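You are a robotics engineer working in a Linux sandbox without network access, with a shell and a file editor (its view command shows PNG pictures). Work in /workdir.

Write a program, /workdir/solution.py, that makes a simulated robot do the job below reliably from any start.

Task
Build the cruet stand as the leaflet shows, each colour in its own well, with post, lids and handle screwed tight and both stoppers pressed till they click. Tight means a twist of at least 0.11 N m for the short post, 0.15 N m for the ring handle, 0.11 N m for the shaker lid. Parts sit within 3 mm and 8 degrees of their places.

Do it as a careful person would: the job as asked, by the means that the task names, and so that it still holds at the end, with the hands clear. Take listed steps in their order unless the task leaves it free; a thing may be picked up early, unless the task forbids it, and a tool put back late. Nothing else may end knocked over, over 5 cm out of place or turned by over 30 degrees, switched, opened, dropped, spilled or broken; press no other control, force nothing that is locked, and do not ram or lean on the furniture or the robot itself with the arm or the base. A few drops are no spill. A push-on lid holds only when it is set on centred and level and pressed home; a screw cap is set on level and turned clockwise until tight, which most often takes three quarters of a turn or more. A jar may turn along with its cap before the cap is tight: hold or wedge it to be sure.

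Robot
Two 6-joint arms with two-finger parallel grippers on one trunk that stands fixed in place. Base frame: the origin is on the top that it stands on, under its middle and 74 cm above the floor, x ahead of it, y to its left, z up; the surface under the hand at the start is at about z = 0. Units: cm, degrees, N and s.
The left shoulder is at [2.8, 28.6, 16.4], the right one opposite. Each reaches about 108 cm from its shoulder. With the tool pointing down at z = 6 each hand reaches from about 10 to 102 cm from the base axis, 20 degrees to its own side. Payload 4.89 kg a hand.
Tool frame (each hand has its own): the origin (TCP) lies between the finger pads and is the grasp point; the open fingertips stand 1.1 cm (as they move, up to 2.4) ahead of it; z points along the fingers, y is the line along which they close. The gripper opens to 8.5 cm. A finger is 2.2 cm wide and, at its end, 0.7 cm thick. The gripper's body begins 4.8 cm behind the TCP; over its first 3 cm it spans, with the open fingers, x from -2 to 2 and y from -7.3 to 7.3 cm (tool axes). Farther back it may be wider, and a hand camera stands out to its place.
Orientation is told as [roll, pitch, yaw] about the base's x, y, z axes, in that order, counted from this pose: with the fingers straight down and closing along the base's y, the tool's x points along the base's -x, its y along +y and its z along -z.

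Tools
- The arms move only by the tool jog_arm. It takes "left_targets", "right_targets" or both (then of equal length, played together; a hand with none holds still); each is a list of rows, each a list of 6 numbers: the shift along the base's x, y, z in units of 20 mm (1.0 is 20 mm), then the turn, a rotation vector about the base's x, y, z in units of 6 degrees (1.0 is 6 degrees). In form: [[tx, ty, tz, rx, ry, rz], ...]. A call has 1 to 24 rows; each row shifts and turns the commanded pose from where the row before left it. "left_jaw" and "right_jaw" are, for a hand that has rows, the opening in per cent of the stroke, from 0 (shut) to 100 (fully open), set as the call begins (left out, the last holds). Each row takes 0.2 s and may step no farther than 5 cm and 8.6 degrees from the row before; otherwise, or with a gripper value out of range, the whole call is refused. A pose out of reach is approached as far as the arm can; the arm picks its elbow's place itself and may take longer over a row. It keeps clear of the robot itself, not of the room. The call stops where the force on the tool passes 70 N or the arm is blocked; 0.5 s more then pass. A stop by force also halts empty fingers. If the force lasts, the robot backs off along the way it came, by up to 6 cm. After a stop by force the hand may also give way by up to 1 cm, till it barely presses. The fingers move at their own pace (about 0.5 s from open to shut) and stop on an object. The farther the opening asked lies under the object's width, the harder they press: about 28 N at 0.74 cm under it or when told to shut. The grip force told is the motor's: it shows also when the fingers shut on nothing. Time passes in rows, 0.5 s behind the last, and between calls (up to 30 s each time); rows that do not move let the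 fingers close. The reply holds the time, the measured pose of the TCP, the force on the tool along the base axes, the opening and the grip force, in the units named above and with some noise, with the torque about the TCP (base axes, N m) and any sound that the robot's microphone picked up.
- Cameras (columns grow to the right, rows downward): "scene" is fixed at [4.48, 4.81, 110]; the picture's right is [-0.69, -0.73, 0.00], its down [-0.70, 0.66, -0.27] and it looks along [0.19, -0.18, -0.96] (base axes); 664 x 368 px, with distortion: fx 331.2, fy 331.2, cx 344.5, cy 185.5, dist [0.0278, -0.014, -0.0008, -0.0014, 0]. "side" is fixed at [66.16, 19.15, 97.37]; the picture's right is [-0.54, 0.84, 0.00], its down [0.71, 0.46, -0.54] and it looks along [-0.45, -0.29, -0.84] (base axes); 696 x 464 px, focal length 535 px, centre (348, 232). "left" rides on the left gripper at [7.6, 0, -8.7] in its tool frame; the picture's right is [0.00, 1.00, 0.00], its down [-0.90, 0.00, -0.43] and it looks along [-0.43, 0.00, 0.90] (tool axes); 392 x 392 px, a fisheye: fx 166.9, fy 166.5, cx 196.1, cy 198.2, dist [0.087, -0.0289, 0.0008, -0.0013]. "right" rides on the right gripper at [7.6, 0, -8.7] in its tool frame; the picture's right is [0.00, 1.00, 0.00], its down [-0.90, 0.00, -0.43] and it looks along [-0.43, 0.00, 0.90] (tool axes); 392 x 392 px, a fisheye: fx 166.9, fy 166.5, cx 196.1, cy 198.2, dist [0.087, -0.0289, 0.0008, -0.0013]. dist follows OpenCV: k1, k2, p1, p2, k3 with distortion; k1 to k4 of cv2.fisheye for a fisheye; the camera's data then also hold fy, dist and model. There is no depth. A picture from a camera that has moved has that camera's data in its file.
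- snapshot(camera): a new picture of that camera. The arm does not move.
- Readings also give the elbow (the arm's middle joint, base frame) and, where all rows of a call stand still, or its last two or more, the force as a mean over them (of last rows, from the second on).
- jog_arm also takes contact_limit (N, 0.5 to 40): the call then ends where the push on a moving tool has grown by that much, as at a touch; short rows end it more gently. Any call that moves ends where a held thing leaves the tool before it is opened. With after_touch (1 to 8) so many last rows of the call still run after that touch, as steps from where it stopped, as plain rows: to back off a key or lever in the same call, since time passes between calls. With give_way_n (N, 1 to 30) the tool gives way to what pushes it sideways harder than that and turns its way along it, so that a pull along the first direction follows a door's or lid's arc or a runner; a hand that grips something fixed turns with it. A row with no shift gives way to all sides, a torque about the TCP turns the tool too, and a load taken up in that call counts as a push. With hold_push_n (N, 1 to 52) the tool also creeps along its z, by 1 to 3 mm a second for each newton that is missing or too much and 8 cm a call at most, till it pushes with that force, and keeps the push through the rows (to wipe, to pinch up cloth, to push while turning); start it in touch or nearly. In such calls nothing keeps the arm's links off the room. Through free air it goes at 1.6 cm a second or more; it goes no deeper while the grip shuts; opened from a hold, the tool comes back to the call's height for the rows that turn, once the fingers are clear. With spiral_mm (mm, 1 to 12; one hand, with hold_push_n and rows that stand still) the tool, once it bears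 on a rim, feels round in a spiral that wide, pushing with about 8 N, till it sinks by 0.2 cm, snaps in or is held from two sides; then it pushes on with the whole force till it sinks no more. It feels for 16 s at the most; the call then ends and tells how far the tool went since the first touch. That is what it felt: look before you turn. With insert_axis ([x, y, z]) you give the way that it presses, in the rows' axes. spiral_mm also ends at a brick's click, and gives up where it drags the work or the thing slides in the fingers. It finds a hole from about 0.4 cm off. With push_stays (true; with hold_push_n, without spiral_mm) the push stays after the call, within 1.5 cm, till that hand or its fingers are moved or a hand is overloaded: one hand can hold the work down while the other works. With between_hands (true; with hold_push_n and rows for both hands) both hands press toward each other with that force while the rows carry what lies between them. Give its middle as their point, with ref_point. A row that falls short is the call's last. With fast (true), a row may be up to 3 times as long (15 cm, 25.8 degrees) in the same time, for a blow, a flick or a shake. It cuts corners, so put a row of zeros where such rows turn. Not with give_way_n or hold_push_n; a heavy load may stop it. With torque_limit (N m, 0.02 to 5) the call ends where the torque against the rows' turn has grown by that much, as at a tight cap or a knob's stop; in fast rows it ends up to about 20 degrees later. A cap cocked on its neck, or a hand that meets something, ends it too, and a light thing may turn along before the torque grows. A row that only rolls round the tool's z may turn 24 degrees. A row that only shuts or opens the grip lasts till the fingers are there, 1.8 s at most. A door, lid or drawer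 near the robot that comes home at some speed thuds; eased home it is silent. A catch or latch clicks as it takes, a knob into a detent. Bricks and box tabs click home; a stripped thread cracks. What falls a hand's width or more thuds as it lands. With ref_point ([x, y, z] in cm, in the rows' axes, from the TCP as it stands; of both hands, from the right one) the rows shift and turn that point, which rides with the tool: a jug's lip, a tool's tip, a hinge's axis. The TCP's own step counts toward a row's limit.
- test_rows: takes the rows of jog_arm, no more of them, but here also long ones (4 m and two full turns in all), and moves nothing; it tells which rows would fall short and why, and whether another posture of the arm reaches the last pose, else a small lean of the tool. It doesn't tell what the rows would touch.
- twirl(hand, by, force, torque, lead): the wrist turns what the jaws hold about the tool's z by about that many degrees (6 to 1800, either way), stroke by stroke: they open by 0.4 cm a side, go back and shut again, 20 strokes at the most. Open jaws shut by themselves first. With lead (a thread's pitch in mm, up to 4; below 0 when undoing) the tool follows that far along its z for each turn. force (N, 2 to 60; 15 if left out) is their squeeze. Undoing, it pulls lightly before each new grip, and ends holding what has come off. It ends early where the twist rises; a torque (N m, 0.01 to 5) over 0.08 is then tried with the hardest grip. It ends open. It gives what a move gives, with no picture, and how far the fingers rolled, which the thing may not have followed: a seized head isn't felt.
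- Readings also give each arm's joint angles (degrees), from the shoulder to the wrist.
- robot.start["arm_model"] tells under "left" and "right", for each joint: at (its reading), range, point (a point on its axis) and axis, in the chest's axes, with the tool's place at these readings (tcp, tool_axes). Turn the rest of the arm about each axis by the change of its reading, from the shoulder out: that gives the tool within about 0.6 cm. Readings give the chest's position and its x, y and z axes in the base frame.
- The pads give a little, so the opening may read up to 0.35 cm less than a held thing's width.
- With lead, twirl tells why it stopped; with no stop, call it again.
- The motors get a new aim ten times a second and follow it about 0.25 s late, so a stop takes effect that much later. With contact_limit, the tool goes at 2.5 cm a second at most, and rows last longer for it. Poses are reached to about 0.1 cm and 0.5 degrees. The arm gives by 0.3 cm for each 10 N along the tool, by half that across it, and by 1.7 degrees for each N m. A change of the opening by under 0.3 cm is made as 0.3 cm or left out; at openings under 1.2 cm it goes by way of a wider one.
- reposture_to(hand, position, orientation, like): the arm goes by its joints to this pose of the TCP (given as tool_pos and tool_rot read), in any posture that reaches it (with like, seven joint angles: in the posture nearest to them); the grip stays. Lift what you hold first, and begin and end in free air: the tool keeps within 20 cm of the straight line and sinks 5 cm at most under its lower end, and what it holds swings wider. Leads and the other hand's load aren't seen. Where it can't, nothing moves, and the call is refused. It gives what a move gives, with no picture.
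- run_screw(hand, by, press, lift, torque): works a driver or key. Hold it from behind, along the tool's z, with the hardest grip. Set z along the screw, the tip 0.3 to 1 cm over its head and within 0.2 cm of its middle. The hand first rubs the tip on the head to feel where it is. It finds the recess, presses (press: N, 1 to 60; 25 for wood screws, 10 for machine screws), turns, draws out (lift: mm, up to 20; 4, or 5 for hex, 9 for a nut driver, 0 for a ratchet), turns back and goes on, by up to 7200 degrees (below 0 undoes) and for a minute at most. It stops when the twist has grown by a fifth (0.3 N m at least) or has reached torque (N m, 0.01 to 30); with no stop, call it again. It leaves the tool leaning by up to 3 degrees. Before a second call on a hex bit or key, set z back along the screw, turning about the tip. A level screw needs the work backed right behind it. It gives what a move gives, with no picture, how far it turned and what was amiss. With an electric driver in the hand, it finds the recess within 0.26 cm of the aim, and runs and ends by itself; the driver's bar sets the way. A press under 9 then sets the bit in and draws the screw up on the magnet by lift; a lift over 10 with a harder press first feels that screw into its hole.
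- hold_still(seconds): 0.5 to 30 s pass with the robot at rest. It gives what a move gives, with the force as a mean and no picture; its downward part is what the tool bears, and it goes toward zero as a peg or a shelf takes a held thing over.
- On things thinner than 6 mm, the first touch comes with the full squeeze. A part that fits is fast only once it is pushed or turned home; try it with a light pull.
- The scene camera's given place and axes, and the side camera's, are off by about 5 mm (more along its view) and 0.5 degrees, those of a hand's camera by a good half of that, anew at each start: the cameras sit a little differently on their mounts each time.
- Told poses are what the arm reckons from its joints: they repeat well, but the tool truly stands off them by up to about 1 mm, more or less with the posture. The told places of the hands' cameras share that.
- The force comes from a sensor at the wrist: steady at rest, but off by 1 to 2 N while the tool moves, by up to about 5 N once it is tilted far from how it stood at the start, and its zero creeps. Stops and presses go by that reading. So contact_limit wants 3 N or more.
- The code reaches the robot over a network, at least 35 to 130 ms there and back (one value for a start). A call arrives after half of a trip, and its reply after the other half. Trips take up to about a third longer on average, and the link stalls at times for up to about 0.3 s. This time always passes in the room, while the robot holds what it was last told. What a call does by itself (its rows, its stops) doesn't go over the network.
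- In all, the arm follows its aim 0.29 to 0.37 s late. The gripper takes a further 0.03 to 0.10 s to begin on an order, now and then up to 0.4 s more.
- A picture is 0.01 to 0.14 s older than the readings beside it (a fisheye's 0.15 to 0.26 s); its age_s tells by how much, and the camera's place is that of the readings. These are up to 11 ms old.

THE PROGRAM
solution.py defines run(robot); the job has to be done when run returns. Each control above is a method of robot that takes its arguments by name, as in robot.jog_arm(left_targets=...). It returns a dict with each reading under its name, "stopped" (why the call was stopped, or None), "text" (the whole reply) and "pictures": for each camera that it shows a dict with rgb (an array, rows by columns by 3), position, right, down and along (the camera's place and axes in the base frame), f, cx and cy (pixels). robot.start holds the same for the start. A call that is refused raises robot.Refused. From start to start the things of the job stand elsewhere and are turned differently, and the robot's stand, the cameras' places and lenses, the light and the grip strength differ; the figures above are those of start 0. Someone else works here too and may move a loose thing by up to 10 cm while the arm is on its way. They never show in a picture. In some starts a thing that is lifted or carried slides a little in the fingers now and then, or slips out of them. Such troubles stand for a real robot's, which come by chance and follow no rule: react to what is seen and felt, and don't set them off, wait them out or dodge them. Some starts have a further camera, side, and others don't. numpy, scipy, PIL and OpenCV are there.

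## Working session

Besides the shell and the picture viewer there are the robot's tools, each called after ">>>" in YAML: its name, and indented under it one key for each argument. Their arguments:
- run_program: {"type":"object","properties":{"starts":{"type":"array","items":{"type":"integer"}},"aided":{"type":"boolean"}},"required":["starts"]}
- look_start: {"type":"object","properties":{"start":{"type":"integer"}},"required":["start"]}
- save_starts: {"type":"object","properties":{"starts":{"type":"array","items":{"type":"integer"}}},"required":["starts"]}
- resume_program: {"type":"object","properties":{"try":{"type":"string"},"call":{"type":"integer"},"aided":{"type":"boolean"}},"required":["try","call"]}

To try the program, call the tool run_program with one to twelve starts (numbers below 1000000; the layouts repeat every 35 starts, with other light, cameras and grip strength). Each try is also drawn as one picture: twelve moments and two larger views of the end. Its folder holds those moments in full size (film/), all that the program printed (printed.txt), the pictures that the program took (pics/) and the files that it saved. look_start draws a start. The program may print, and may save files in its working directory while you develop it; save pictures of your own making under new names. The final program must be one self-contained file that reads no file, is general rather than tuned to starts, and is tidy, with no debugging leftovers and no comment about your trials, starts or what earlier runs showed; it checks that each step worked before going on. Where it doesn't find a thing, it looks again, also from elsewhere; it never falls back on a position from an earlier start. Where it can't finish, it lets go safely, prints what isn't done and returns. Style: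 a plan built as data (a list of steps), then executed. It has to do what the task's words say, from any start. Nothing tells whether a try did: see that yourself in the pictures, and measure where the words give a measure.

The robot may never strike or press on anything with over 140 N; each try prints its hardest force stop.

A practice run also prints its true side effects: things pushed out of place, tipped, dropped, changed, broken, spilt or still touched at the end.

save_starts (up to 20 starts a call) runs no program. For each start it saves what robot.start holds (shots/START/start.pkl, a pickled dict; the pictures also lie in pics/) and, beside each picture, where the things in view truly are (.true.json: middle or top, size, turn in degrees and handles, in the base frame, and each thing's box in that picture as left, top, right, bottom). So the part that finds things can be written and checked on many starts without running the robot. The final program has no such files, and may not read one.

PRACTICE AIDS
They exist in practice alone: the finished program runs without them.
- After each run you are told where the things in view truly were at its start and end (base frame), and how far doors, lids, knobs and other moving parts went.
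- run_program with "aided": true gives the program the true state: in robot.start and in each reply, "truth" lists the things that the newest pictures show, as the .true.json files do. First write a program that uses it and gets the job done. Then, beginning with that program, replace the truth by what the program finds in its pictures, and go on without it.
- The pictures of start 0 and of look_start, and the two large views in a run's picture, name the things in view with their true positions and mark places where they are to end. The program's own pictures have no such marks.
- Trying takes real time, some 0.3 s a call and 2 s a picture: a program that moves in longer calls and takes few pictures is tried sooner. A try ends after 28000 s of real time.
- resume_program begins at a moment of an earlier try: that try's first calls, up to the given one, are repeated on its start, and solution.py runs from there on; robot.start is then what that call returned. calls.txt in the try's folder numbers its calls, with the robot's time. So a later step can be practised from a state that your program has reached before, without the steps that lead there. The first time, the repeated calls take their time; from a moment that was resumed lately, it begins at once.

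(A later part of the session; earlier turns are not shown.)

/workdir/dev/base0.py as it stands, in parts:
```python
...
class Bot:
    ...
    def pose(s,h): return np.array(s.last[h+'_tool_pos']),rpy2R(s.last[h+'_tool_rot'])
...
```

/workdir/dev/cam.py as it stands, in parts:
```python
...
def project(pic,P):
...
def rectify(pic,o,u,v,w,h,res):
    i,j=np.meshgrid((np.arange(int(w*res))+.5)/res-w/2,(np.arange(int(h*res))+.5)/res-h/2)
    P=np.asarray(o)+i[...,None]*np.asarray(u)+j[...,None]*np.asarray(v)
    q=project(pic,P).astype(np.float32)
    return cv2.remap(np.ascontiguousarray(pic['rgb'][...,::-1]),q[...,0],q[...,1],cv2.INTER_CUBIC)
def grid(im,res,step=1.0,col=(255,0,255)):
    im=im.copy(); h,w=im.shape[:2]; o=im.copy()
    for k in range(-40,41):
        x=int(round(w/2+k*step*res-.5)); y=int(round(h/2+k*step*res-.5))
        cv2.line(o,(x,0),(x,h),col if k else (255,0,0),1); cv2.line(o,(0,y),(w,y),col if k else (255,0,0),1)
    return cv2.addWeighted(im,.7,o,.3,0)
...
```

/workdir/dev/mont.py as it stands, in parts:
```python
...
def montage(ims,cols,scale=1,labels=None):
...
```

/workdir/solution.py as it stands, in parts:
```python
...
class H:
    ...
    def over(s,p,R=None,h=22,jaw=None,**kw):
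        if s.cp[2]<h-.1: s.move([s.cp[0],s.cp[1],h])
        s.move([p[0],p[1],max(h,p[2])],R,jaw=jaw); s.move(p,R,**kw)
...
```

View /workdir/tmp/m.png

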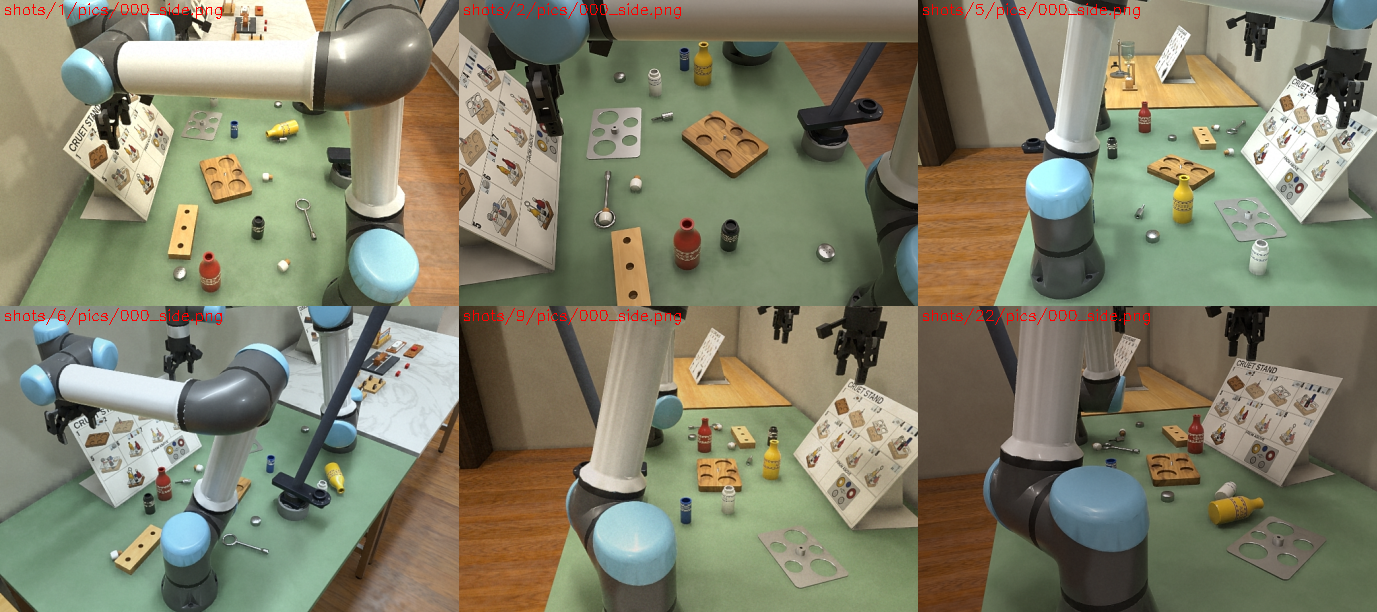

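```bash
mkdir -p /workdir/src; cd /workdir; cat > src/10_geometry.py <<'E'
# ----------------------------------------------------------------------------- geometry

UP = np.array([0.0, 0.0, 1.0])
DOWN = np.diag([-1.0, 1.0, -1.0])


def heading(deg):
    """Level unit vector(s) at an angle from the base's x."""
    a = np.radians(deg)
    return np.stack([np.cos(a), np.sin(a), np.zeros_like(a)], -1)


def bearing(v):
    return float(np.degrees(np.arctan2(v[1], v[0])))


def wrap(deg, period=360.0):
    return (deg + period / 2) % period - period / 2


def turn(axis, deg):
    return Rotation.from_rotvec(np.asarray(axis, float) * deg, degrees=True).as_matrix()


def tool_axes(yaw, tilt=0.0):
    """Tool axes with the wrist leaning by `tilt` toward `yaw`; the camera is on the far side."""
    return turn(UP, yaw) @ turn([0, 1, 0], tilt) @ DOWN


def at_height(p, z):
    return np.array([p[0], p[1], z], float)


def unit(v):
    return v / np.linalg.norm(v, axis=-1, keepdims=True)


class Pose:
    """A place and three axes (the columns of R)."""

    def __init__(self, p, R=None):
        self.p = np.array(p, float)
        self.R = np.eye(3) if R is None else np.array(R, float)

    def __matmul__(self, other):
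        return Pose(self.p + self.R @ other.p, self.R @ other.R)

    def __call__(self, points):
        return np.asarray(points, float) @ self.R.T + self.p

    def inverse(self):
        return Pose(-self.R.T @ self.p, self.R.T)

    def shifted(self, d):
        return Pose(self.p + d, self.R)

    def turned(self, axis, deg, about=None):
        T, c = turn(axis, deg), self.p if about is None else about
        return Pose(c + T @ (self.p - c), T @ self.R)

    def step_to(self, other):
        """Shift (cm) and rotation vector (degrees) that lead to the other pose."""
        return other.p - self.p, Rotation.from_matrix(other.R @ self.R.T).as_rotvec(degrees=True)

    def line_to(self, other, cm, deg):
        d, w = self.step_to(other)
        n = max(1, int(np.ceil(max(np.linalg.norm(d) / cm, np.linalg.norm(w) / deg))))
        return [Pose(self.p + d * k / n, turn(w, k / n) @ self.R) for k in range(1, n + 1)]

    @property
    def yaw(self):
        return bearing(self.R[:, 0])


class Solid:
    """A box (three half sizes) or a cylinder along z (radius, half length), for clearances."""

    def __init__(self, pose, half, margin=0.0):
        self.pose, self.half, self.margin = pose, np.array(half, float), margin

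    def moved(self, pose, margin=0.0):
        return Solid(pose @ self.pose, self.half, self.margin + margin)

    def distance(self, points):
        q = np.abs((points - self.pose.p) @ self.pose.R)
        if len(self.half) == 2:
            q = np.stack([np.hypot(q[..., 0], q[..., 1]), q[..., 2]], -1)
        q = q - self.half
        return np.linalg.norm(np.maximum(q, 0), axis=-1) + np.minimum(q.max(-1), 0) - self.margin


def rod(a, b, radius):
    a, b = np.array(a, float), np.array(b, float)
    z = unit(b - a)
    x = unit(np.cross([0.6, 0.8, 0.01], z))
    return Solid(Pose((a + b) / 2, np.stack([x, np.cross(z, x), z], 1)), [radius, np.linalg.norm(b - a) / 2])


def box(x, y, z):
    spans = np.array([x, y, z], float)
    return Solid(Pose(spans.mean(1)), np.ptp(spans, axis=1) / 2)


def beads(a, b, radius, n):
    """n balls (x, y, z, radius) from a to b; a and b may be arrays of points."""
    t = np.linspace(0, 1, n)[:, None]
    p = np.asarray(a, float)[..., None, :] * (1 - t) + np.asarray(b, float)[..., None, :] * t
    return np.concatenate([p, np.full(p.shape[:-1] + (1,), radius)], -1)


def carried(balls, p, R):
    """Balls given in a frame, as they stand for each of many poses of that frame."""
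    centres = np.einsum('nij,kj->nki', R, balls[:, :3]) + p[:, None]
    return np.concatenate([centres, np.broadcast_to(balls[:, 3:], centres.shape[:2] + (1,))], -1)


def clearance(balls, solids):
    """The least gap between the balls (poses x balls x 4) and the solids, for each pose."""
    gap = np.full(len(balls), 20.0)
    centres, radii = balls[..., :3], balls[..., 3]
    for solid in solids:
        reach = np.linalg.norm(solid.half) + solid.margin + 6.0
        near = np.nonzero(((centres - solid.pose.p) ** 2).sum(-1) < (reach + radii) ** 2)
        np.minimum.at(gap, near[0], solid.distance(centres[near]) - radii[near])
    return gap
E
cat > src/20_robot.py <<'E'
# ----------------------------------------------------------------------------- the robot's shape

STROKE = 8.53
CAMERA = np.array([7.6, 0.0, -8.7])
TRUNK = [rod([0, 0, 0], [0, 0, 12], 5.8), box([-11, 9], [-3.5, 3.5], [9, 14]), rod([-1, 0, 12], [-32, 0, 100], 3.0)]


def fingertip(opening):
    """How far the fingertips stand ahead of the TCP."""
    return float(np.interp(opening, [0, 1.72, 3.44, 5.12, 6.84, STROKE], [2.39, 2.43, 2.34, 2.05, 1.67, 1.07]))


def finger_balls(opening):
    tip, pad, balls = fingertip(opening), opening / 2, []
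    for s in (-1, 1):
        for x in (-0.78, 0, 0.78):
            balls.append(beads([x, s * (pad + 0.37), tip - 0.35], [x, s * (pad + 0.45), tip - 1.6], 0.38, 3))
        for x in (-0.6, 0.6):
            balls.append(beads([x, s * (pad + 0.65), tip - 2.3], [x, s * (pad + 0.8), tip - 3.4], 0.6, 2))
    return np.concatenate(balls)


def palm_balls(opening):
    """The fingers' links, the gripper's body and the camera."""
    tip, pad, balls = fingertip(opening), opening / 2, []
    knuckle = np.interp(opening, [0, STROKE / 2, STROKE], [-6.3, -7.3, -8.7])
    for s in (-1, 1):
        joint = [0, s * (pad + 2.5), tip - 5.1]
        balls.append(beads([0, s * (pad + 1.5), tip - 4.5], joint, 1.1, 2))
        balls.append(beads(joint, [0, s * 5.9, knuckle], 1.15, 4)[1:])
        for x in (-1.2, 1.2):
            balls.append(beads([x, s * (pad + 0.8), tip - 4.3], [x, s * 1.3, -7.0], 0.85, 4))
    balls.append(beads([0, 0, -8.8], [0, 0, -14.0], 4.2, 3))
    balls.append(beads([4.0, 0, -13.0], [6.5, 0, -11.5], 1.6, 2))
    balls.append(beads([8.0, -0.8, -9.9], [8.0, 0.8, -9.9], 2.4, 2))
    return np.concatenate(balls)


class Kinematics:
    """One arm with the elbow up. The left arm is worked out as the mirror image of a right one."""

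    def __init__(self, model, chest):
        point, axis = np.array(model['point']), np.array(model['axis'])
        self.mirror = np.array([1.0, -np.sign(point[0, 1]), 1.0])
        self.base = point[0] + chest

        def across(i, j):
            return np.linalg.norm(np.cross(point[j] - point[i], axis[1]))

        self.upper, self.fore = across(1, 3), across(3, 4)
        self.side = abs((point[5] - point[0]) @ axis[1])
        self.link = abs((point[6] - point[5]) @ axis[5])
        self.length = abs((np.array(model['tcp']) - point[5]) @ axis[6])
        self.low, self.high = np.delete(np.array(model['range']), 2, axis=0).T

    @staticmethod
    def _plane(psi):
        zero = np.zeros_like(psi)
        return np.stack([np.cos(psi), np.sin(psi), zero], -1), np.stack([-np.sin(psi), np.cos(psi), zero], -1)

    def joints(self, p, R):
        """Joint angles (degrees) for many poses; NaN where a pose is out of reach."""
        x, z = R[:, :, 0] * self.mirror, R[:, :, 2] * self.mirror
        wrist = (p - self.base) * self.mirror - self.length * z
        with np.errstate(invalid='ignore'):
            psi = np.arctan2(wrist[:, 1], wrist[:, 0]) - np.arcsin(self.side / np.hypot(wrist[:, 0], wrist[:, 1]))
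            out, lateral = self._plane(psi)
            pitch = np.arctan2(-z[:, 2], (z * out).sum(1))
            r = (wrist * out).sum(1) - self.link * np.sin(np.pi - pitch + 0 * psi) * 0
            slope = np.arctan2((z * out).sum(1), z[:, 2]) % (2 * np.pi) - np.pi / 2
            r = (wrist * out).sum(1) - self.link * np.sin(slope)
            h = wrist[:, 2] - self.link * np.cos(slope)
            elbow = np.arccos((r * r + h * h - self.upper ** 2 - self.fore ** 2) / (2 * self.upper * self.fore))
        lift = np.arctan2(r, h) - np.arctan2(self.fore * np.sin(elbow), self.upper + self.fore * np.cos(elbow))
        back = -(np.sin(slope)[:, None] * out + np.cos(slope)[:, None] * UP)
        roll = np.arctan2((np.cross(back, x) * z).sum(1), (back * x).sum(1))
        swing = np.arccos(np.clip((z * lateral).sum(1), -1, 1))
        return np.degrees(np.stack([psi, lift, elbow, lift + elbow + np.pi / 2 - slope, swing, roll], 1))

    def chain(self, q):
        """Tool places, tool axes and the links' balls for many sets of joint angles."""
        psi, lift, elbow, bend, swing, roll = np.radians(q).T
        out, lateral = self._plane(psi)

        def along(angle):
            return np.sin(angle)[:, None] * out + np.cos(angle)[:, None] * UP

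        slope = lift + elbow + np.pi / 2 - bend
        d = along(slope)
        z = np.cos(swing)[:, None] * lateral + np.sin(swing)[:, None] * along(slope + np.pi / 2)
        x = -np.cos(roll)[:, None] * d - np.sin(roll)[:, None] * np.cross(z, d)
        e = self.upper * along(lift)
        w1 = e + self.fore * along(lift + elbow)
        w2 = w1 + self.side * lateral
        w3 = w2 + self.link * d
        balls = np.concatenate([
            beads(5 * lateral, 15.5 * lateral, 6.1, 4),
            beads(13.8 * lateral + 0.15 * e, 13.8 * lateral + 0.85 * e, 5.4, 7),
            beads(e + 15 * lateral, e, 6.4, 4),
            beads(e + 0.15 * (w1 - e), w1, 4.6, 8),
            beads(w1 - 2 * lateral, w2, 4.4, 5),
            beads(w2 - 2.5 * d, w3, 4.4, 4),
            beads(w3 - 2.5 * z, w3 + 8 * z, 4.4, 4)], 1)
        balls[..., :3] = balls[..., :3] * self.mirror + self.base
        x, z = x * self.mirror, z * self.mirror
        return w3 * self.mirror + self.base + self.length * z, np.stack([x, np.cross(z, x), z], 2), balls

    def slack(self, q):
        """Degrees left to the nearest end of a joint's range, or to the wrist's dead point."""
        room = np.minimum(q - self.low, self.high - q).min(1)
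        return np.nan_to_num(np.minimum(room, np.minimum(q[:, 4], 180 - q[:, 4]) - 15), nan=-99.0)
E
sed -i '/pitch = np.arctan2(-z/d; /np.pi - pitch + 0/d' src/20_robot.py
cat > src/00_head.py <<'E'
"""Builds the cruet stand: finds the parts with the hand cameras, then works through PLAN."""

import itertools

import cv2
import numpy as np
from scipy import ndimage, optimize
from scipy.spatial.transform import Rotation
E
cat > dev/build.sh <<'E'
#!/bin/bash
# build.sh [extra files]: concatenates src/ (and dev extras) into solution.py and tmp/sol.py
cd /workdir
python3 - "$@" <<'P'
import glob,sys
parts=[open(f).read().strip('\n') for f in sorted(glob.glob('src/*.py'))+sys.argv[1:]]
t='\n\n\n'.join(parts)+'\n'
open('solution.py','w').write(t); open('tmp/sol.py','w').write(t)
P
E
chmod +x dev/build.sh; dev/build.sh
cat > dev/overlay.py <<'E'
import sys,pickle; sys.path[:0]=['/workdir/tmp','/workdir/dev']
from sol import *
import cam; from mont import montage
def draw_balls(pic,B,s=2,im=None,col=(0,0,255)):
    if im is None: im=cv2.resize(np.ascontiguousarray(pic['rgb'][...,::-1]),None,fx=s,fy=s,interpolation=cv2.INTER_CUBIC)
    for b in B:
        v=b[:3]-pic['position']; d=np.linalg.norm(v)
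        if v@pic['along']<1: continue
        u=unit(np.cross(v,[.3,.2,1])); w=unit(np.cross(v,u)); a=np.linspace(0,6.283,25)[:,None]
        q=(cam.project(pic,b[:3]+b[3]*(np.cos(a)*u+np.sin(a)*w))+.5)*s-.5
        cv2.polylines(im,[np.round(q).astype(np.int32)],True,col,1)
    return im
def draw_solid(pic,S,im,s=2,col=(255,0,255)):
    h=S.half
    if len(h)==3:
        C=np.array(list(itertools.product(*[(-1,1)]*3)))*h
        L=[np.linspace(C[i],C[j],10) for i in range(8) for j in range(i) if (C[i]!=C[j]).sum()==1]
    else:
        L=[heading(np.linspace(0,360,25))*h[0]+UP*z for z in np.linspace(-h[1],h[1],2+int(h[1]/5))]
    for l in L:
        P=S.pose(l)
        if ((P-pic['position'])@pic['along']).min()<1: continue
        cv2.polylines(im,[np.round((cam.project(pic,P)+.5)*s-.5).astype(np.int32)],False,col,1)
if __name__=='__main__':
  ims=[]
  for s in (2,5,6,22):
    S=pickle.load(open(f'/workdir/shots/{s}/start.pkl','rb')); pic=S['pictures']['side']; im=None
    for h in ('left','right'):
        K=Kinematics(S['arm_model'][h],np.array(S['chest position']))
        q=np.delete(S[h+'_joint angles'],2)[None]
        p,R,B=K.chain(q); R0=Rotation.from_euler('xyz',S[h+'_tool_rot'],degrees=True).as_matrix()@DOWN
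        print(h,p[0]-S[h+'_tool_pos'],np.abs(R[0]-R0).max(),(K.joints(p,R)-q).round(3),K.upper,K.fore,K.side,K.link,K.length)
        im=draw_balls(pic,np.concatenate([B[0],carried(palm_balls(8.5),p,R)[0]]),1,im)
    for T in TRUNK: draw_solid(pic,T,im,1)
    ims.append(im)
  cv2.imwrite('/workdir/tmp/m.png',montage(ims,2))
E
python3 dev/overlay.py
```

```text
left [-0.03147632  0.00959546  0.02123948] 0.0005335386870739133 [[0. 0. 0. 0. 0. 0.]] 42.50397873714272 39.20190159444062 13.397832000000001 9.993756 24.207646000000004
right [-0.00788205  0.00102527 -0.02782261] 0.00045466590837788326 [[0. 0. 0. 0. 0. 0.]] 42.50210583489835 39.194139247384996 13.398620000000001 9.994322999999998 24.204600000000003
left [-0.02171011 -0.01585417  0.00359708] 0.00031806083191572706 [[ 0. -0.  0.  0.  0.  0.]] 42.503704140503665 39.204638448528975 13.395133999999999 9.996145 24.201105000000002
right [-0.02155383 -0.02138608 -0.04215695] 0.0017453283658982485 [[ 0. -0.  0.  0.  0.  0.]] 42.505494131595626 39.20049534783271 13.398979999999998 10.007999000000003 24.203010999999996
left [-0.05767895  0.01423608 -0.06333831] 0.0016785543882122445 [[-0. -0. -0.  0.  0. -0.]] 42.49826844042157 39.19644385884037 13.401487999999997 9.992971000000004 24.207950999999998
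right [-0.00369678  0.03438833 -0.0066291 ] 0.0006026587414056677 [[ 0. -0.  0.  0.  0.  0.]] 42.50817334128374 39.201842717256824 13.3975 9.996668000000001 24.204766000000003
left [-0.04171286  0.00580092  0.01615162] 5.101209423112684e-16 [[ 0. -0. -0.  0.  0.  0.]] 42.50284563028435 39.204263073246004 13.395800999999999 10.003471999999997 24.201044000000003
right [ 0.03998392 -0.05065184  0.01537696] 0.0009633112766535418 [[-0. -0.  0.  0.  0. -0.]] 42.502276124600954 39.206846496047724 13.399205000000002 10.004193000000003 24.207285999999996
```

View /workdir/tmp/m.png

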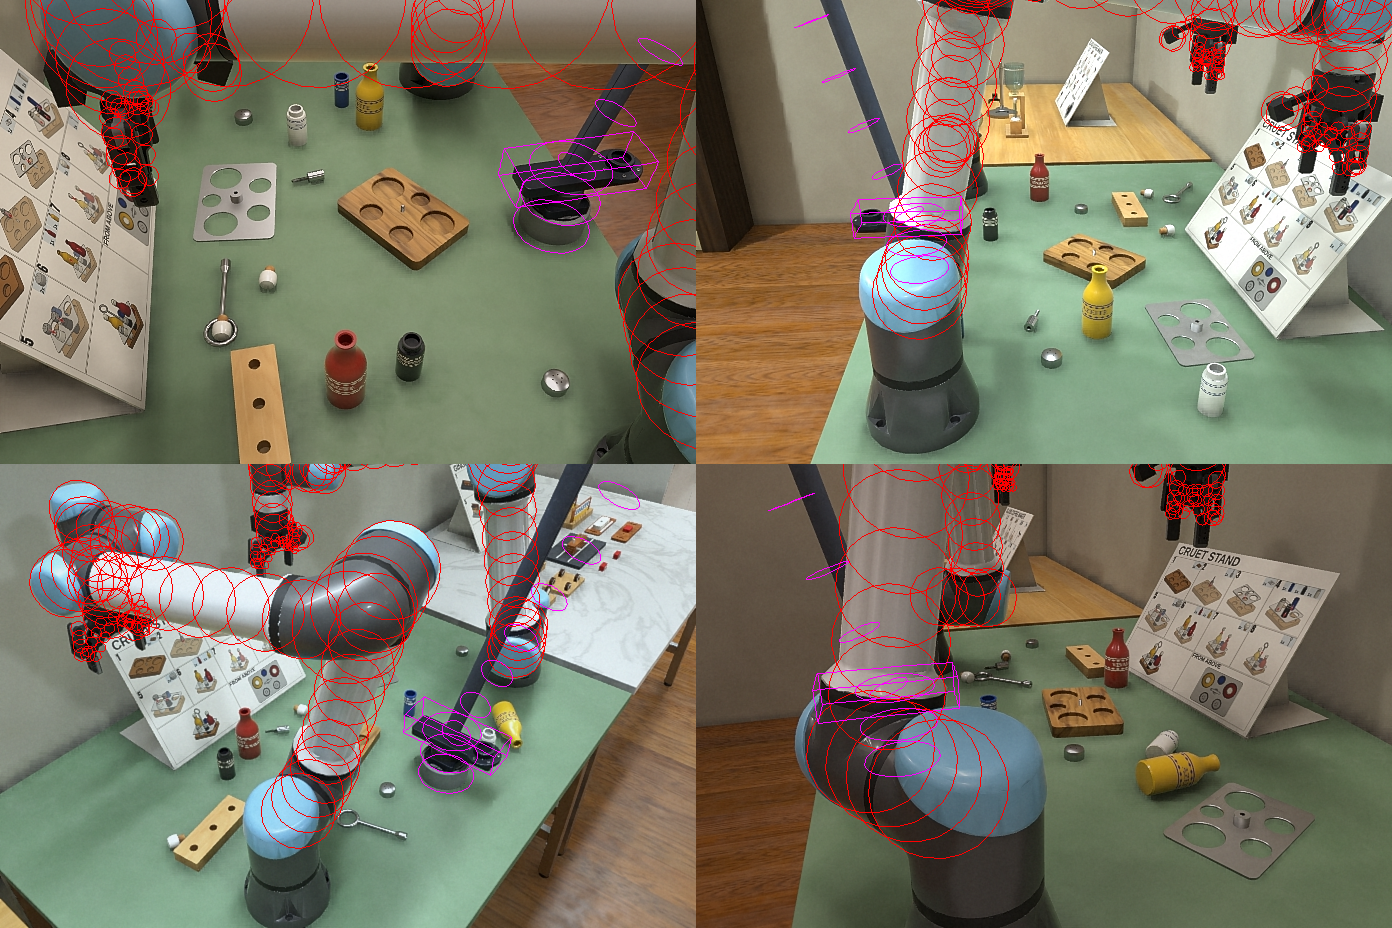

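```bash
cd /workdir; ls runs/017_start0/pics | head -20; cat runs/017_start0/pics/$(ls runs/017_start0/pics | grep json | sed -n 8p); cat > dev/pics.py <<'E'
import json,glob,cv2,numpy as np
def load(f):
    d=json.load(open(f.replace('.png','.json')))
    for k in ('position','right','down','along'): d[k]=np.array(d[k])
    d['rgb']=np.ascontiguousarray(cv2.imread(f)[...,::-1]); d['file']=f
    return d
E
python3 - <<'E'
import sys,pickle; sys.path[:0]=['/workdir/tmp','/workdir/dev']
from overlay import *
ims=[]
for s in (3,9,6,33):
    S=pickle.load(open(f'/workdir/shots/{s}/start.pkl','rb')); pic=S['pictures']['scene']
    ims.append(cam.grid(cam.rectify(pic,[40,0,0],[0,-1,0],[-1,0,0],220,140,3),3,10))
cv2.imwrite('/workdir/tmp/m.png',montage(ims,2))
E
```

```text
519_left.json
519_left.png
525_scene.json
525_scene.png
533_left.json
533_left.png
539_right.json
539_right.png
540_left.json
540_left.png
541_side.json
541_side.png
544_right.json
544_right.png
546_right.json
546_right.png
548_right.json
548_right.png
550_right.json
550_right.png
{"position": [22.91, -10.19, 18.93], "right": [-0.7081, 0.7061, 0.0032], "down": [0.6377, 0.6377, 0.432], "along": [0.303, 0.308, -0.9019], "f": 166.9, "cx": 196.1, "cy": 198.2, "fy": 166.5, "dist": [0.087, -0.0289, 0.0008, -0.0013], "model": "fisheye", "age_s": 0.249}
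```

View /workdir/tmp/m.png

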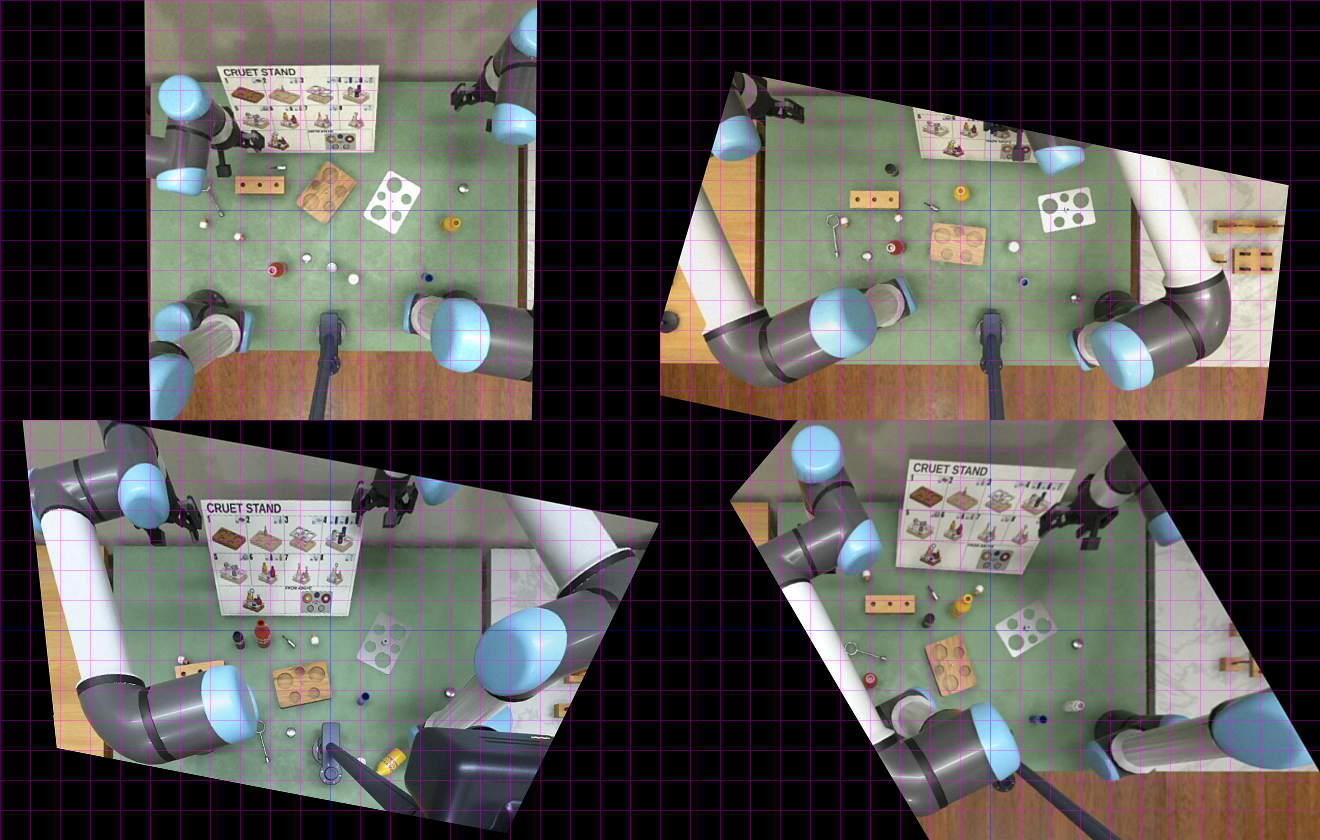

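```bash
cd /workdir; python3 - <<'E'
import sys,pickle; sys.path[:0]=['/workdir/tmp','/workdir/dev']
from overlay import *
from pics import load
def toolpose(pic):
    y=pic['right']; x=-0.9034*pic['down']-0.4289*pic['along']; z=-0.4289*pic['down']+0.9034*pic['along']
    R=np.stack([x,y,z],1); return Pose(pic['position']-R@CAMERA,R)
a=load('runs/017_start0/pics/539_right.png'); b=load('runs/017_start0/pics/540_left.png'); c=load('runs/017_start0/pics/541_side.png')
A,B=toolpose(a),toolpose(b)
def balls(P,w): return carried(np.concatenate([finger_balls(w),palm_balls(w)]),P.p[None],P.R[None])[0]
i1=draw_balls(a,balls(B,3.4),3); i2=draw_balls(b,balls(A,3.28),3)
a0=cv2.resize(a['rgb'][...,::-1],None,fx=3,fy=3,interpolation=cv2.INTER_CUBIC);b0=cv2.resize(b['rgb'][...,::-1],None,fx=3,fy=3,interpolation=cv2.INTER_CUBIC)
g=lambda im: cv2.LUT(im,(255*(np.arange(256)/255)**.55).astype(np.uint8))
cv2.imwrite('tmp/m.png',montage([g(i1)[:700,250:950],g(i2)[:700,250:950],g(a0)[:700,250:950],g(b0)[:700,250:950]],2,.9))
E
```

```text
(no output)
```

View /workdir/tmp/m.png

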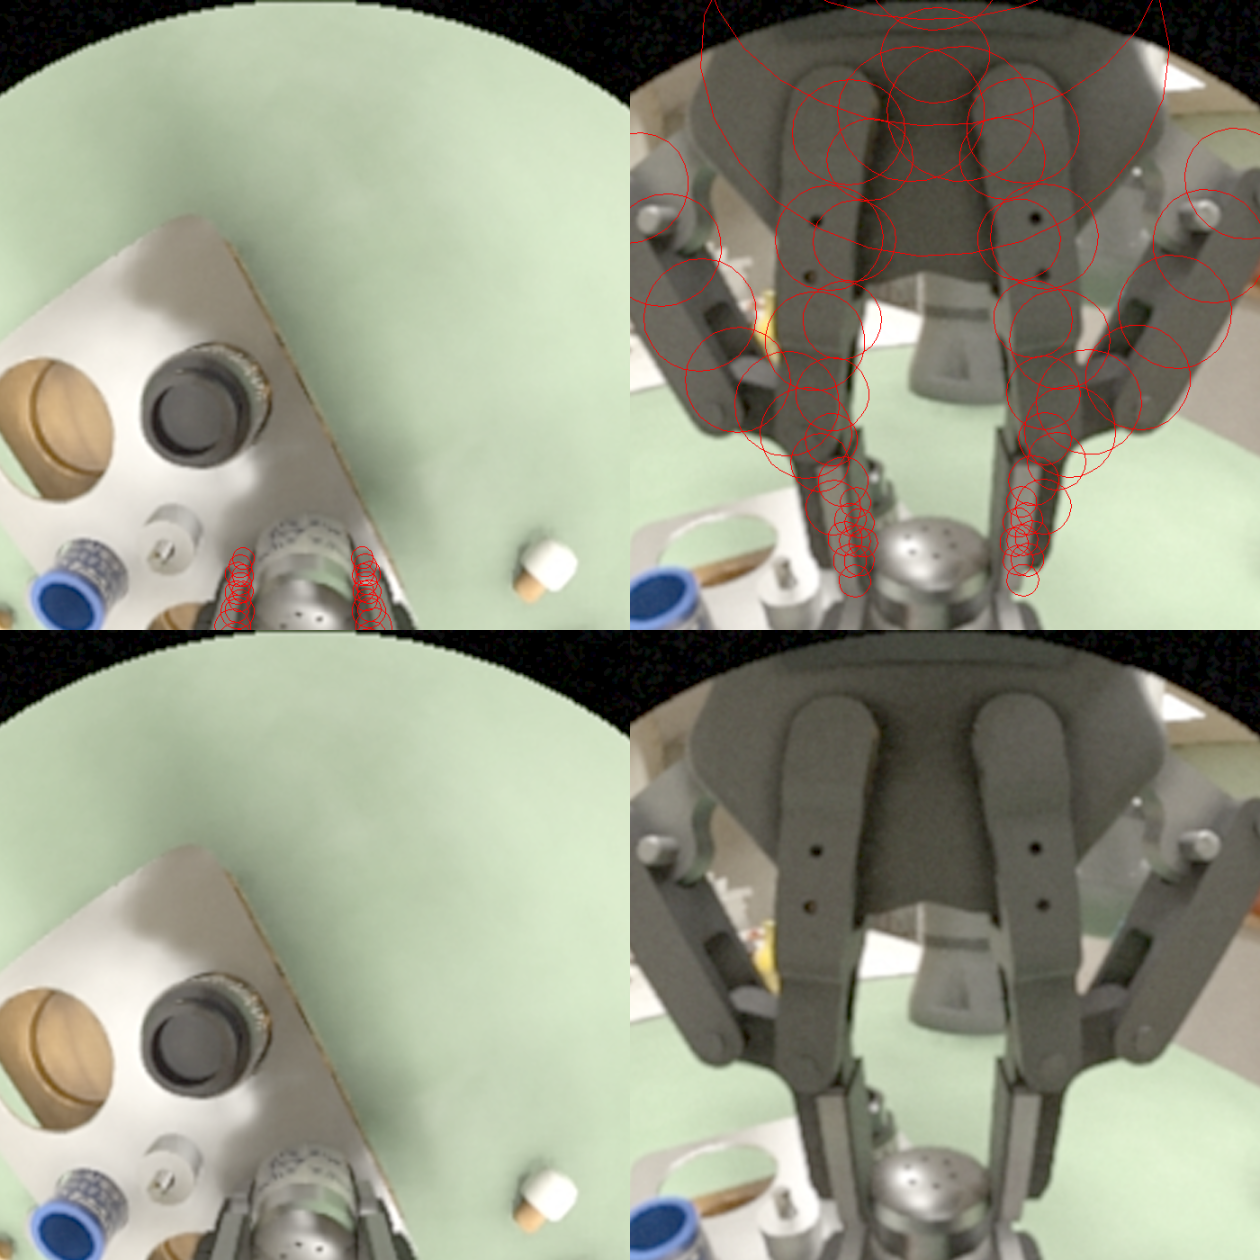

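```bash
cd /workdir
python3 - <<'E'
import re
t=open('/workdir/src/20_robot.py').read()
t=t.replace("""        for x in (-0.6, 0.6):
            balls.append(beads([x, s * (pad + 0.65), tip - 2.3], [x, s * (pad + 0.8), tip - 3.4], 0.6, 2))
""","""        for x in (-0.6, 0.6):
            balls.append(beads([x, s * (pad + 0.6), tip - 2.3], [x, s * (pad + 0.8), tip - 3.4], 0.6, 2))
        balls.append(beads([0, s * (pad + 0.7), tip - 1.1], [0, s * (pad + 1.0), tip - 3.2], 0.6, 3))
""")
t=t.replace("TRUNK = [rod([0, 0, 0], [0, 0, 12], 5.8), box([-11, 9], [-3.5, 3.5], [9, 14]), rod([-1, 0, 12], [-32, 0, 100], 3.0)]",
"TRUNK = [rod([0, 0, 0], [0, 0, 10], 5.4), box([-11, 7.5], [-3.2, 3.2], [8, 13]), rod([0, 0, 11], [-20, 0, 100], 2.8)]")
open('/workdir/src/20_robot.py','w').write(t)
E
cat > dev/x_probe.py <<'E'
def run(robot):
    import pickle
    S=robot.start; rng=np.random.default_rng(1); out=[]
    def pose(r,h): return Pose(r[h+'_tool_pos'],Rotation.from_euler('xyz',r[h+'_tool_rot'],degrees=True).as_matrix()@DOWN)
    def rows(a,P):
        R=[]
        for b in P:
            d,w=a.step_to(b); R.append([*map(float,d/2),*map(float,w/6)]); a=b
        return R
    K={h:Kinematics(S['arm_model'][h],np.array(S['chest position'])) for h in ('left','right')}
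    r=robot.jog_arm(left_targets=[[0,0,2,0,0,0]]*3,right_targets=[[0,0,2,0,0,0]]*3)
    print(r.keys()); print(r['text'])
    def jgo(h,q1):
        q0=np.delete(r[h+'_joint angles'],2); p,R,_=K[h].chain(np.linspace(q0,q1,25)[1:])
        return robot.jog_arm(**{h+'_targets':rows(pose(r,h),[Pose(*x) for x in zip(p,R)])})
    r=jgo('left',[-30,-25,85,60,90,0]); r=jgo('right',[20,-10,80,70,90,0]); print(r['text'])
    robot.snapshot(camera='side')
    h='right'; q0=np.delete(r[h+'_joint angles'],2)
    while len(out)<500:
        p=np.array([rng.uniform(-8,40),rng.uniform(-62,35),rng.uniform(3,14)])
        T=tool_axes(rng.uniform(0,360),rng.choice([0,0,rng.uniform(-60,70)]))
        q=K[h].joints(np.array([p+UP*z for z in np.linspace(30,0,7)]),np.array([T]*7))
        if K[h].slack(q).min()<1 or np.ptp(q,axis=0).max()>150: continue
        Q=np.concatenate([np.linspace(q0,q[0],17)[1:],q[1:]]); p,R,_=K[h].chain(Q)
        t=robot.test_rows(right_targets=rows(pose(r,h),[Pose(*x) for x in zip(p,R)]))
        out.append((Q,t['text']))
    print(t.keys())
    pickle.dump((out,r),open('probe.pkl','wb'))
    for o in out[:6]: print(o[1][:300])
E
dev/build.sh dev/x_probe.py
```

```text
(no output)
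```

>>> run_program:
  starts: [0]

```text
start 0: the program ran to its end; ended at 34 s after 504 calls; force stops 0; side effects: none; picture: runs/021_start0/film.png
truly, at the start (base frame, cm): cruet stand foot middle [32.1, -7.8, 1.6], turned -88.0 degrees; guard plate middle [33.3, -38.1, 0.9], turned 91.0 degrees; oil cruet middle [26.3, -52.3, 5.9], turned -41.0 degrees; vinegar cruet middle [18.0, 11.3, 5.9], turned -11.0 degrees; salt shaker middle [43.6, -21.8, 3.5], turned 21.0 degrees; pepper shaker middle [49.0, 5.9, 3.5], turned -46.0 degrees; toothpick cup middle [11.5, -24.4, 3.1], turned -57.0 degrees; short post middle [19.1, -9.9, 0.9], turned -156.0 degrees; ring handle middle [34.3, 7.9, 0.6], turned 60.0 degrees; shaker lid middle [42.2, -6.1, 0.9], turned 79.0 degrees; shaker lid middle [42.7, 1.4, 0.9], turned -152.0 degrees; cruet stopper middle [47.8, -6.2, 1.3], turned -176.0 degrees; cruet stopper middle [18.7, 2.6, 1.3], turned 33.0 degrees; leaflet middle [64.4, -3.1, 13.3], turned -87.0 degrees; parts block middle [43.0, 18.5, 1.2], turned -90.0 degrees
truly, at the end (base frame, cm): cruet stand foot middle [32.1, -7.8, 1.6], turned -88.0 degrees; guard plate middle [33.3, -38.1, 0.9], turned 91.0 degrees; oil cruet middle [26.3, -52.3, 5.9], turned -41.0 degrees; vinegar cruet middle [18.0, 11.3, 5.9], turned -11.0 degrees; salt shaker middle [43.6, -21.8, 3.5], turned 21.0 degrees; pepper shaker middle [49.0, 5.9, 3.5], turned -46.0 degrees; toothpick cup middle [11.5, -24.4, 3.1], turned -57.0 degrees; short post middle [19.1, -9.9, 0.9], turned -156.0 degrees; ring handle middle [34.3, 7.9, 0.6], turned 60.0 degrees; shaker lid middle [42.2, -6.1, 0.9], turned 79.0 degrees; shaker lid middle [42.7, 1.4, 0.9],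 turned -152.0 degrees; cruet stopper middle [47.8, -6.2, 1.3], turned -176.0 degrees; cruet stopper middle [18.7, 2.6, 1.3], turned 33.0 degrees
_tool_rot: [-0.1, 0.0, 0.0]
left_wrist_force: [0.0, 0.3, -0.2]
left_wrist_torque: [-0.05, 0.01, -0.01]
left_width: 8.53
left_grip_force: 0.1
left_joint angles: [13.4, 19.4, 0.0, 63.2, 82.6, 89.9, 13.4]
left_elbow: [19.6, 38.1, 56.49]
right_tool_pos: [54.6, -31.51, 46.75]
right_tool_rot: [0.0, -0.1, 0.0]
right_wrist_force: [0.3, 0.3, -1.1]
right_wrist_torque: [-0.04, 0.05, 0.02]
right_width: 8.53
right_grip_force: 0.0
right_joint angles: [-3.5, 0.7, 0.0, 71.3, 72.1, 90.0, -3.4]
right_elbow: [6.61, -41.31, 58.92]
left joints allow a turn about the tool's z of: [180.0, -160.0]
right joints allow a turn about the tool's z of: [170.0, -170.0]
chest position: [-0.01, 0.01, 16.4]
chest axes: [[1.0, 0.0, 0.0], [0.0, 1.0, 0.0], [0.0, 0.0, 1.0]]
clock: 12.1
left_tool_pos: [35.25, 43.39, 50.26]
left_tool_rot: [0.0, -0.1, 30.1]
left_wrist_force: [0.2, 0.2, 0.2]
left_wrist_torque: [-0.02, 0.03, 0.01]
left_width: 8.53
left_grip_force: 0.1
left_joint angles: [-29.9, -25.0, 0.0, 85.1, 60.2, 90.0, 0.2]
left_elbow: [-9.21, 32.41, 54.9]
right_tool_pos: [38.47, -15.96, 47.52]
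right_tool_rot: [0.1, 0.0, 19.8]
right_wrist_force: [-0.3, -0.3, -0.3]
right_wrist_torque: [0.06, -0.03, 0.01]
right_width: 8.53
right_grip_force: 0.0
right_joint angles: [19.9, -10.1, 0.0, 80.0, 69.9, 89.9, 0.0]
right_elbow: [-1.22, -43.9, 58.18]
right joints allow a turn about the tool's z of: [170.0, -170.0]
chest position: [-0.01, 0.01, 16.4]
chest axes: [[1.0, 0.0, 0.0], [0.0, 1.0, 0.0], [0.0, 0.0, 1.0]]
dict_keys(['stopped', 'text', 'right hand would fall short', 'pictures'])
right hand would fall short: row 16, 17, 18, 19, 20, 21, 22 (row 16: the arm would meet the other arm; short by 4.5 cm and 3.0 degrees; no clear posture reaches the last pose from here)
every row is in reach
right hand would fall short: row 20, 21, 22 (row 20: the arm would meet the robot's body; short by 2.7 cm and 0.0 degrees; no clear posture reaches the last pose from here; it does with the tool turned by [-28.0, -10.0, 0.0] degrees about the base axes)
right hand would fall short: row 18, 19, 20, 21, 22 (row 18: the arm would meet the other arm; short by 1.4 cm and 0.0 degrees; no clear posture reaches the last pose from here)
right hand would fall short: row 13, 14, 15, 16, 17, 18, 19, 20, 21, 22 (row 13: the arm would meet the other arm; short by 3.7 cm and 1.0 degrees; no clear posture reaches the last pose from here; it does with the tool turned by [20.0, -22.0, 0.0] degrees about the base axes)
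every row is in reach
```

```bash
cd /workdir; cat > dev/an_probe.py <<'E'
import sys,pickle,re,collections; sys.path[:0]=['/workdir/tmp','/workdir/dev']
from sol import *
out,r=pickle.load(open('runs/021_start0/probe.pkl','rb')); S=pickle.load(open('shots/0/start.pkl','rb'))
K={h:Kinematics(S['arm_model'][h],np.array(S['chest position'])) for h in ('left','right')}
def allb(h,Q):
    p,R,B=K[h].chain(Q); return B,carried(np.concatenate([palm_balls(8.53),finger_balls(8.53)]),p,R)
O=np.concatenate(allb('left',np.delete(r['left_joint angles'],2)[None]),1)[0]
def pair(A,B): return (np.linalg.norm(A[...,:,None,:3]-B[...,None,:,:3],axis=-1)-A[...,:,None,3]-B[...,None,:,3]).min((-1,-2))
ok=[];bad=collections.defaultdict(list)
for Q,t in out:
    B,Hd=allb('right',Q); A=np.concatenate([B,Hd],1)
    g=np.stack([clearance(A,TRUNK[:1]),clearance(A,TRUNK[1:2]),clearance(A,TRUNK[2:]),pair(A,O),clearance(A[:,23:],[rod([6,-42,0],[6,-42,22],7.0)]),pair(A[:,28:],B[:,:11]),pair(Hd,B[:,15:23]),clearance(A,[rod([6,42,0],[6,42,22],7.0)])],1)
    m=re.search(r'\(row (\d+): ([^;]*);',t)
    if m:
        i=int(m.group(1))-1; bad[m.group(2)].append(g[i]); ok+=list(g[:i])
    else: ok+=list(g)
ok=np.array(ok); print('cols: base bracket pole other ownbase ownupper ownfore otherbase'); print('ok min',np.sort(ok,0)[:6].round(1))
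for k,v in bad.items():
    v=np.array(v); o=np.argsort(-v[:,:].min(1)); print(k,len(v)); print(v[o[:12]].round(1))
E
python3 dev/an_probe.py
```

```text
cols: base bracket pole other ownbase ownupper ownfore otherbase
ok min [[-3.1 -2.8 -3.3 -0.8  0.8  1.5 -1.3 20. ]
 [-2.  -2.7 -2.4 -0.5  1.3  1.7 -1.2 20. ]
 [-0.6 -2.7 -2.3 -0.4  2.2  1.8 -1.1 20. ]
 [-0.5 -2.5 -2.2 -0.4  2.4  1.9 -1.  20. ]
 [-0.  -2.3 -2.1 -0.3  3.   2.1 -1.  20. ]
 [-0.  -2.3 -2.1 -0.2  3.   2.2 -0.8 20. ]]
the arm would meet the other arm 117
[[20.  20.   9.4  4.4 20.  28.5  9.8 20. ]
 [20.  20.  12.9  3.7 20.  29.7 10.8 20. ]
 [20.  20.   4.7  2.9 20.  27.6 10.8 20. ]
 [20.  20.   6.3  2.9 20.  25.5 10.8 20. ]
 [20.  20.  12.5  2.8 20.  29.9 10.  20. ]
 [20.  20.   9.6  2.7 20.  29.5 10.8 20. ]
 [20.  20.  11.1  2.7 20.  29.6  8.  20. ]
 [20.  20.   3.7  2.6 20.  27.8  9.7 20. ]
 [20.  20.  10.2  2.6 20.  27.6  3.3 20. ]
 [20.  20.  13.2  2.5 20.  28.6 10.8 20. ]
 [20.  20.  14.1  2.4 20.  29.7 10.8 20. ]
 [20.  20.   3.   2.4 20.  27.4  9.7 20. ]]
the arm would meet the robot's body 97
[[20.  20.  18.6 26.3  5.8  3.6 10.8 20. ]
 [20.  20.  18.8 35.2 20.  17.   2.6 20. ]
 [20.  20.  15.3 23.6  4.   2.5 10.8 20. ]
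 [20.  20.  20.  53.   6.8  2.4 10.4 20. ]
 [20.  20.  20.  50.3  6.9  2.3 10.8 20. ]
 [20.  20.   7.4 26.5  4.1  2.1 10.8 20. ]
 [20.  20.  20.  28.5  9.7  1.9 10.8 20. ]
 [20.  20.  20.  31.1 10.2  1.8 10.8 20. ]
 [20.  20.  20.  26.6  5.6  1.7 10.8 20. ]
 [20.  20.  20.  33.7  4.5  1.6  6.2 20. ]
 [20.  20.   9.  27.3  3.8  1.5  9.9 20. ]
 [20.  20.   1.5 18.3  6.1  2.7 10.8 20. ]]
```

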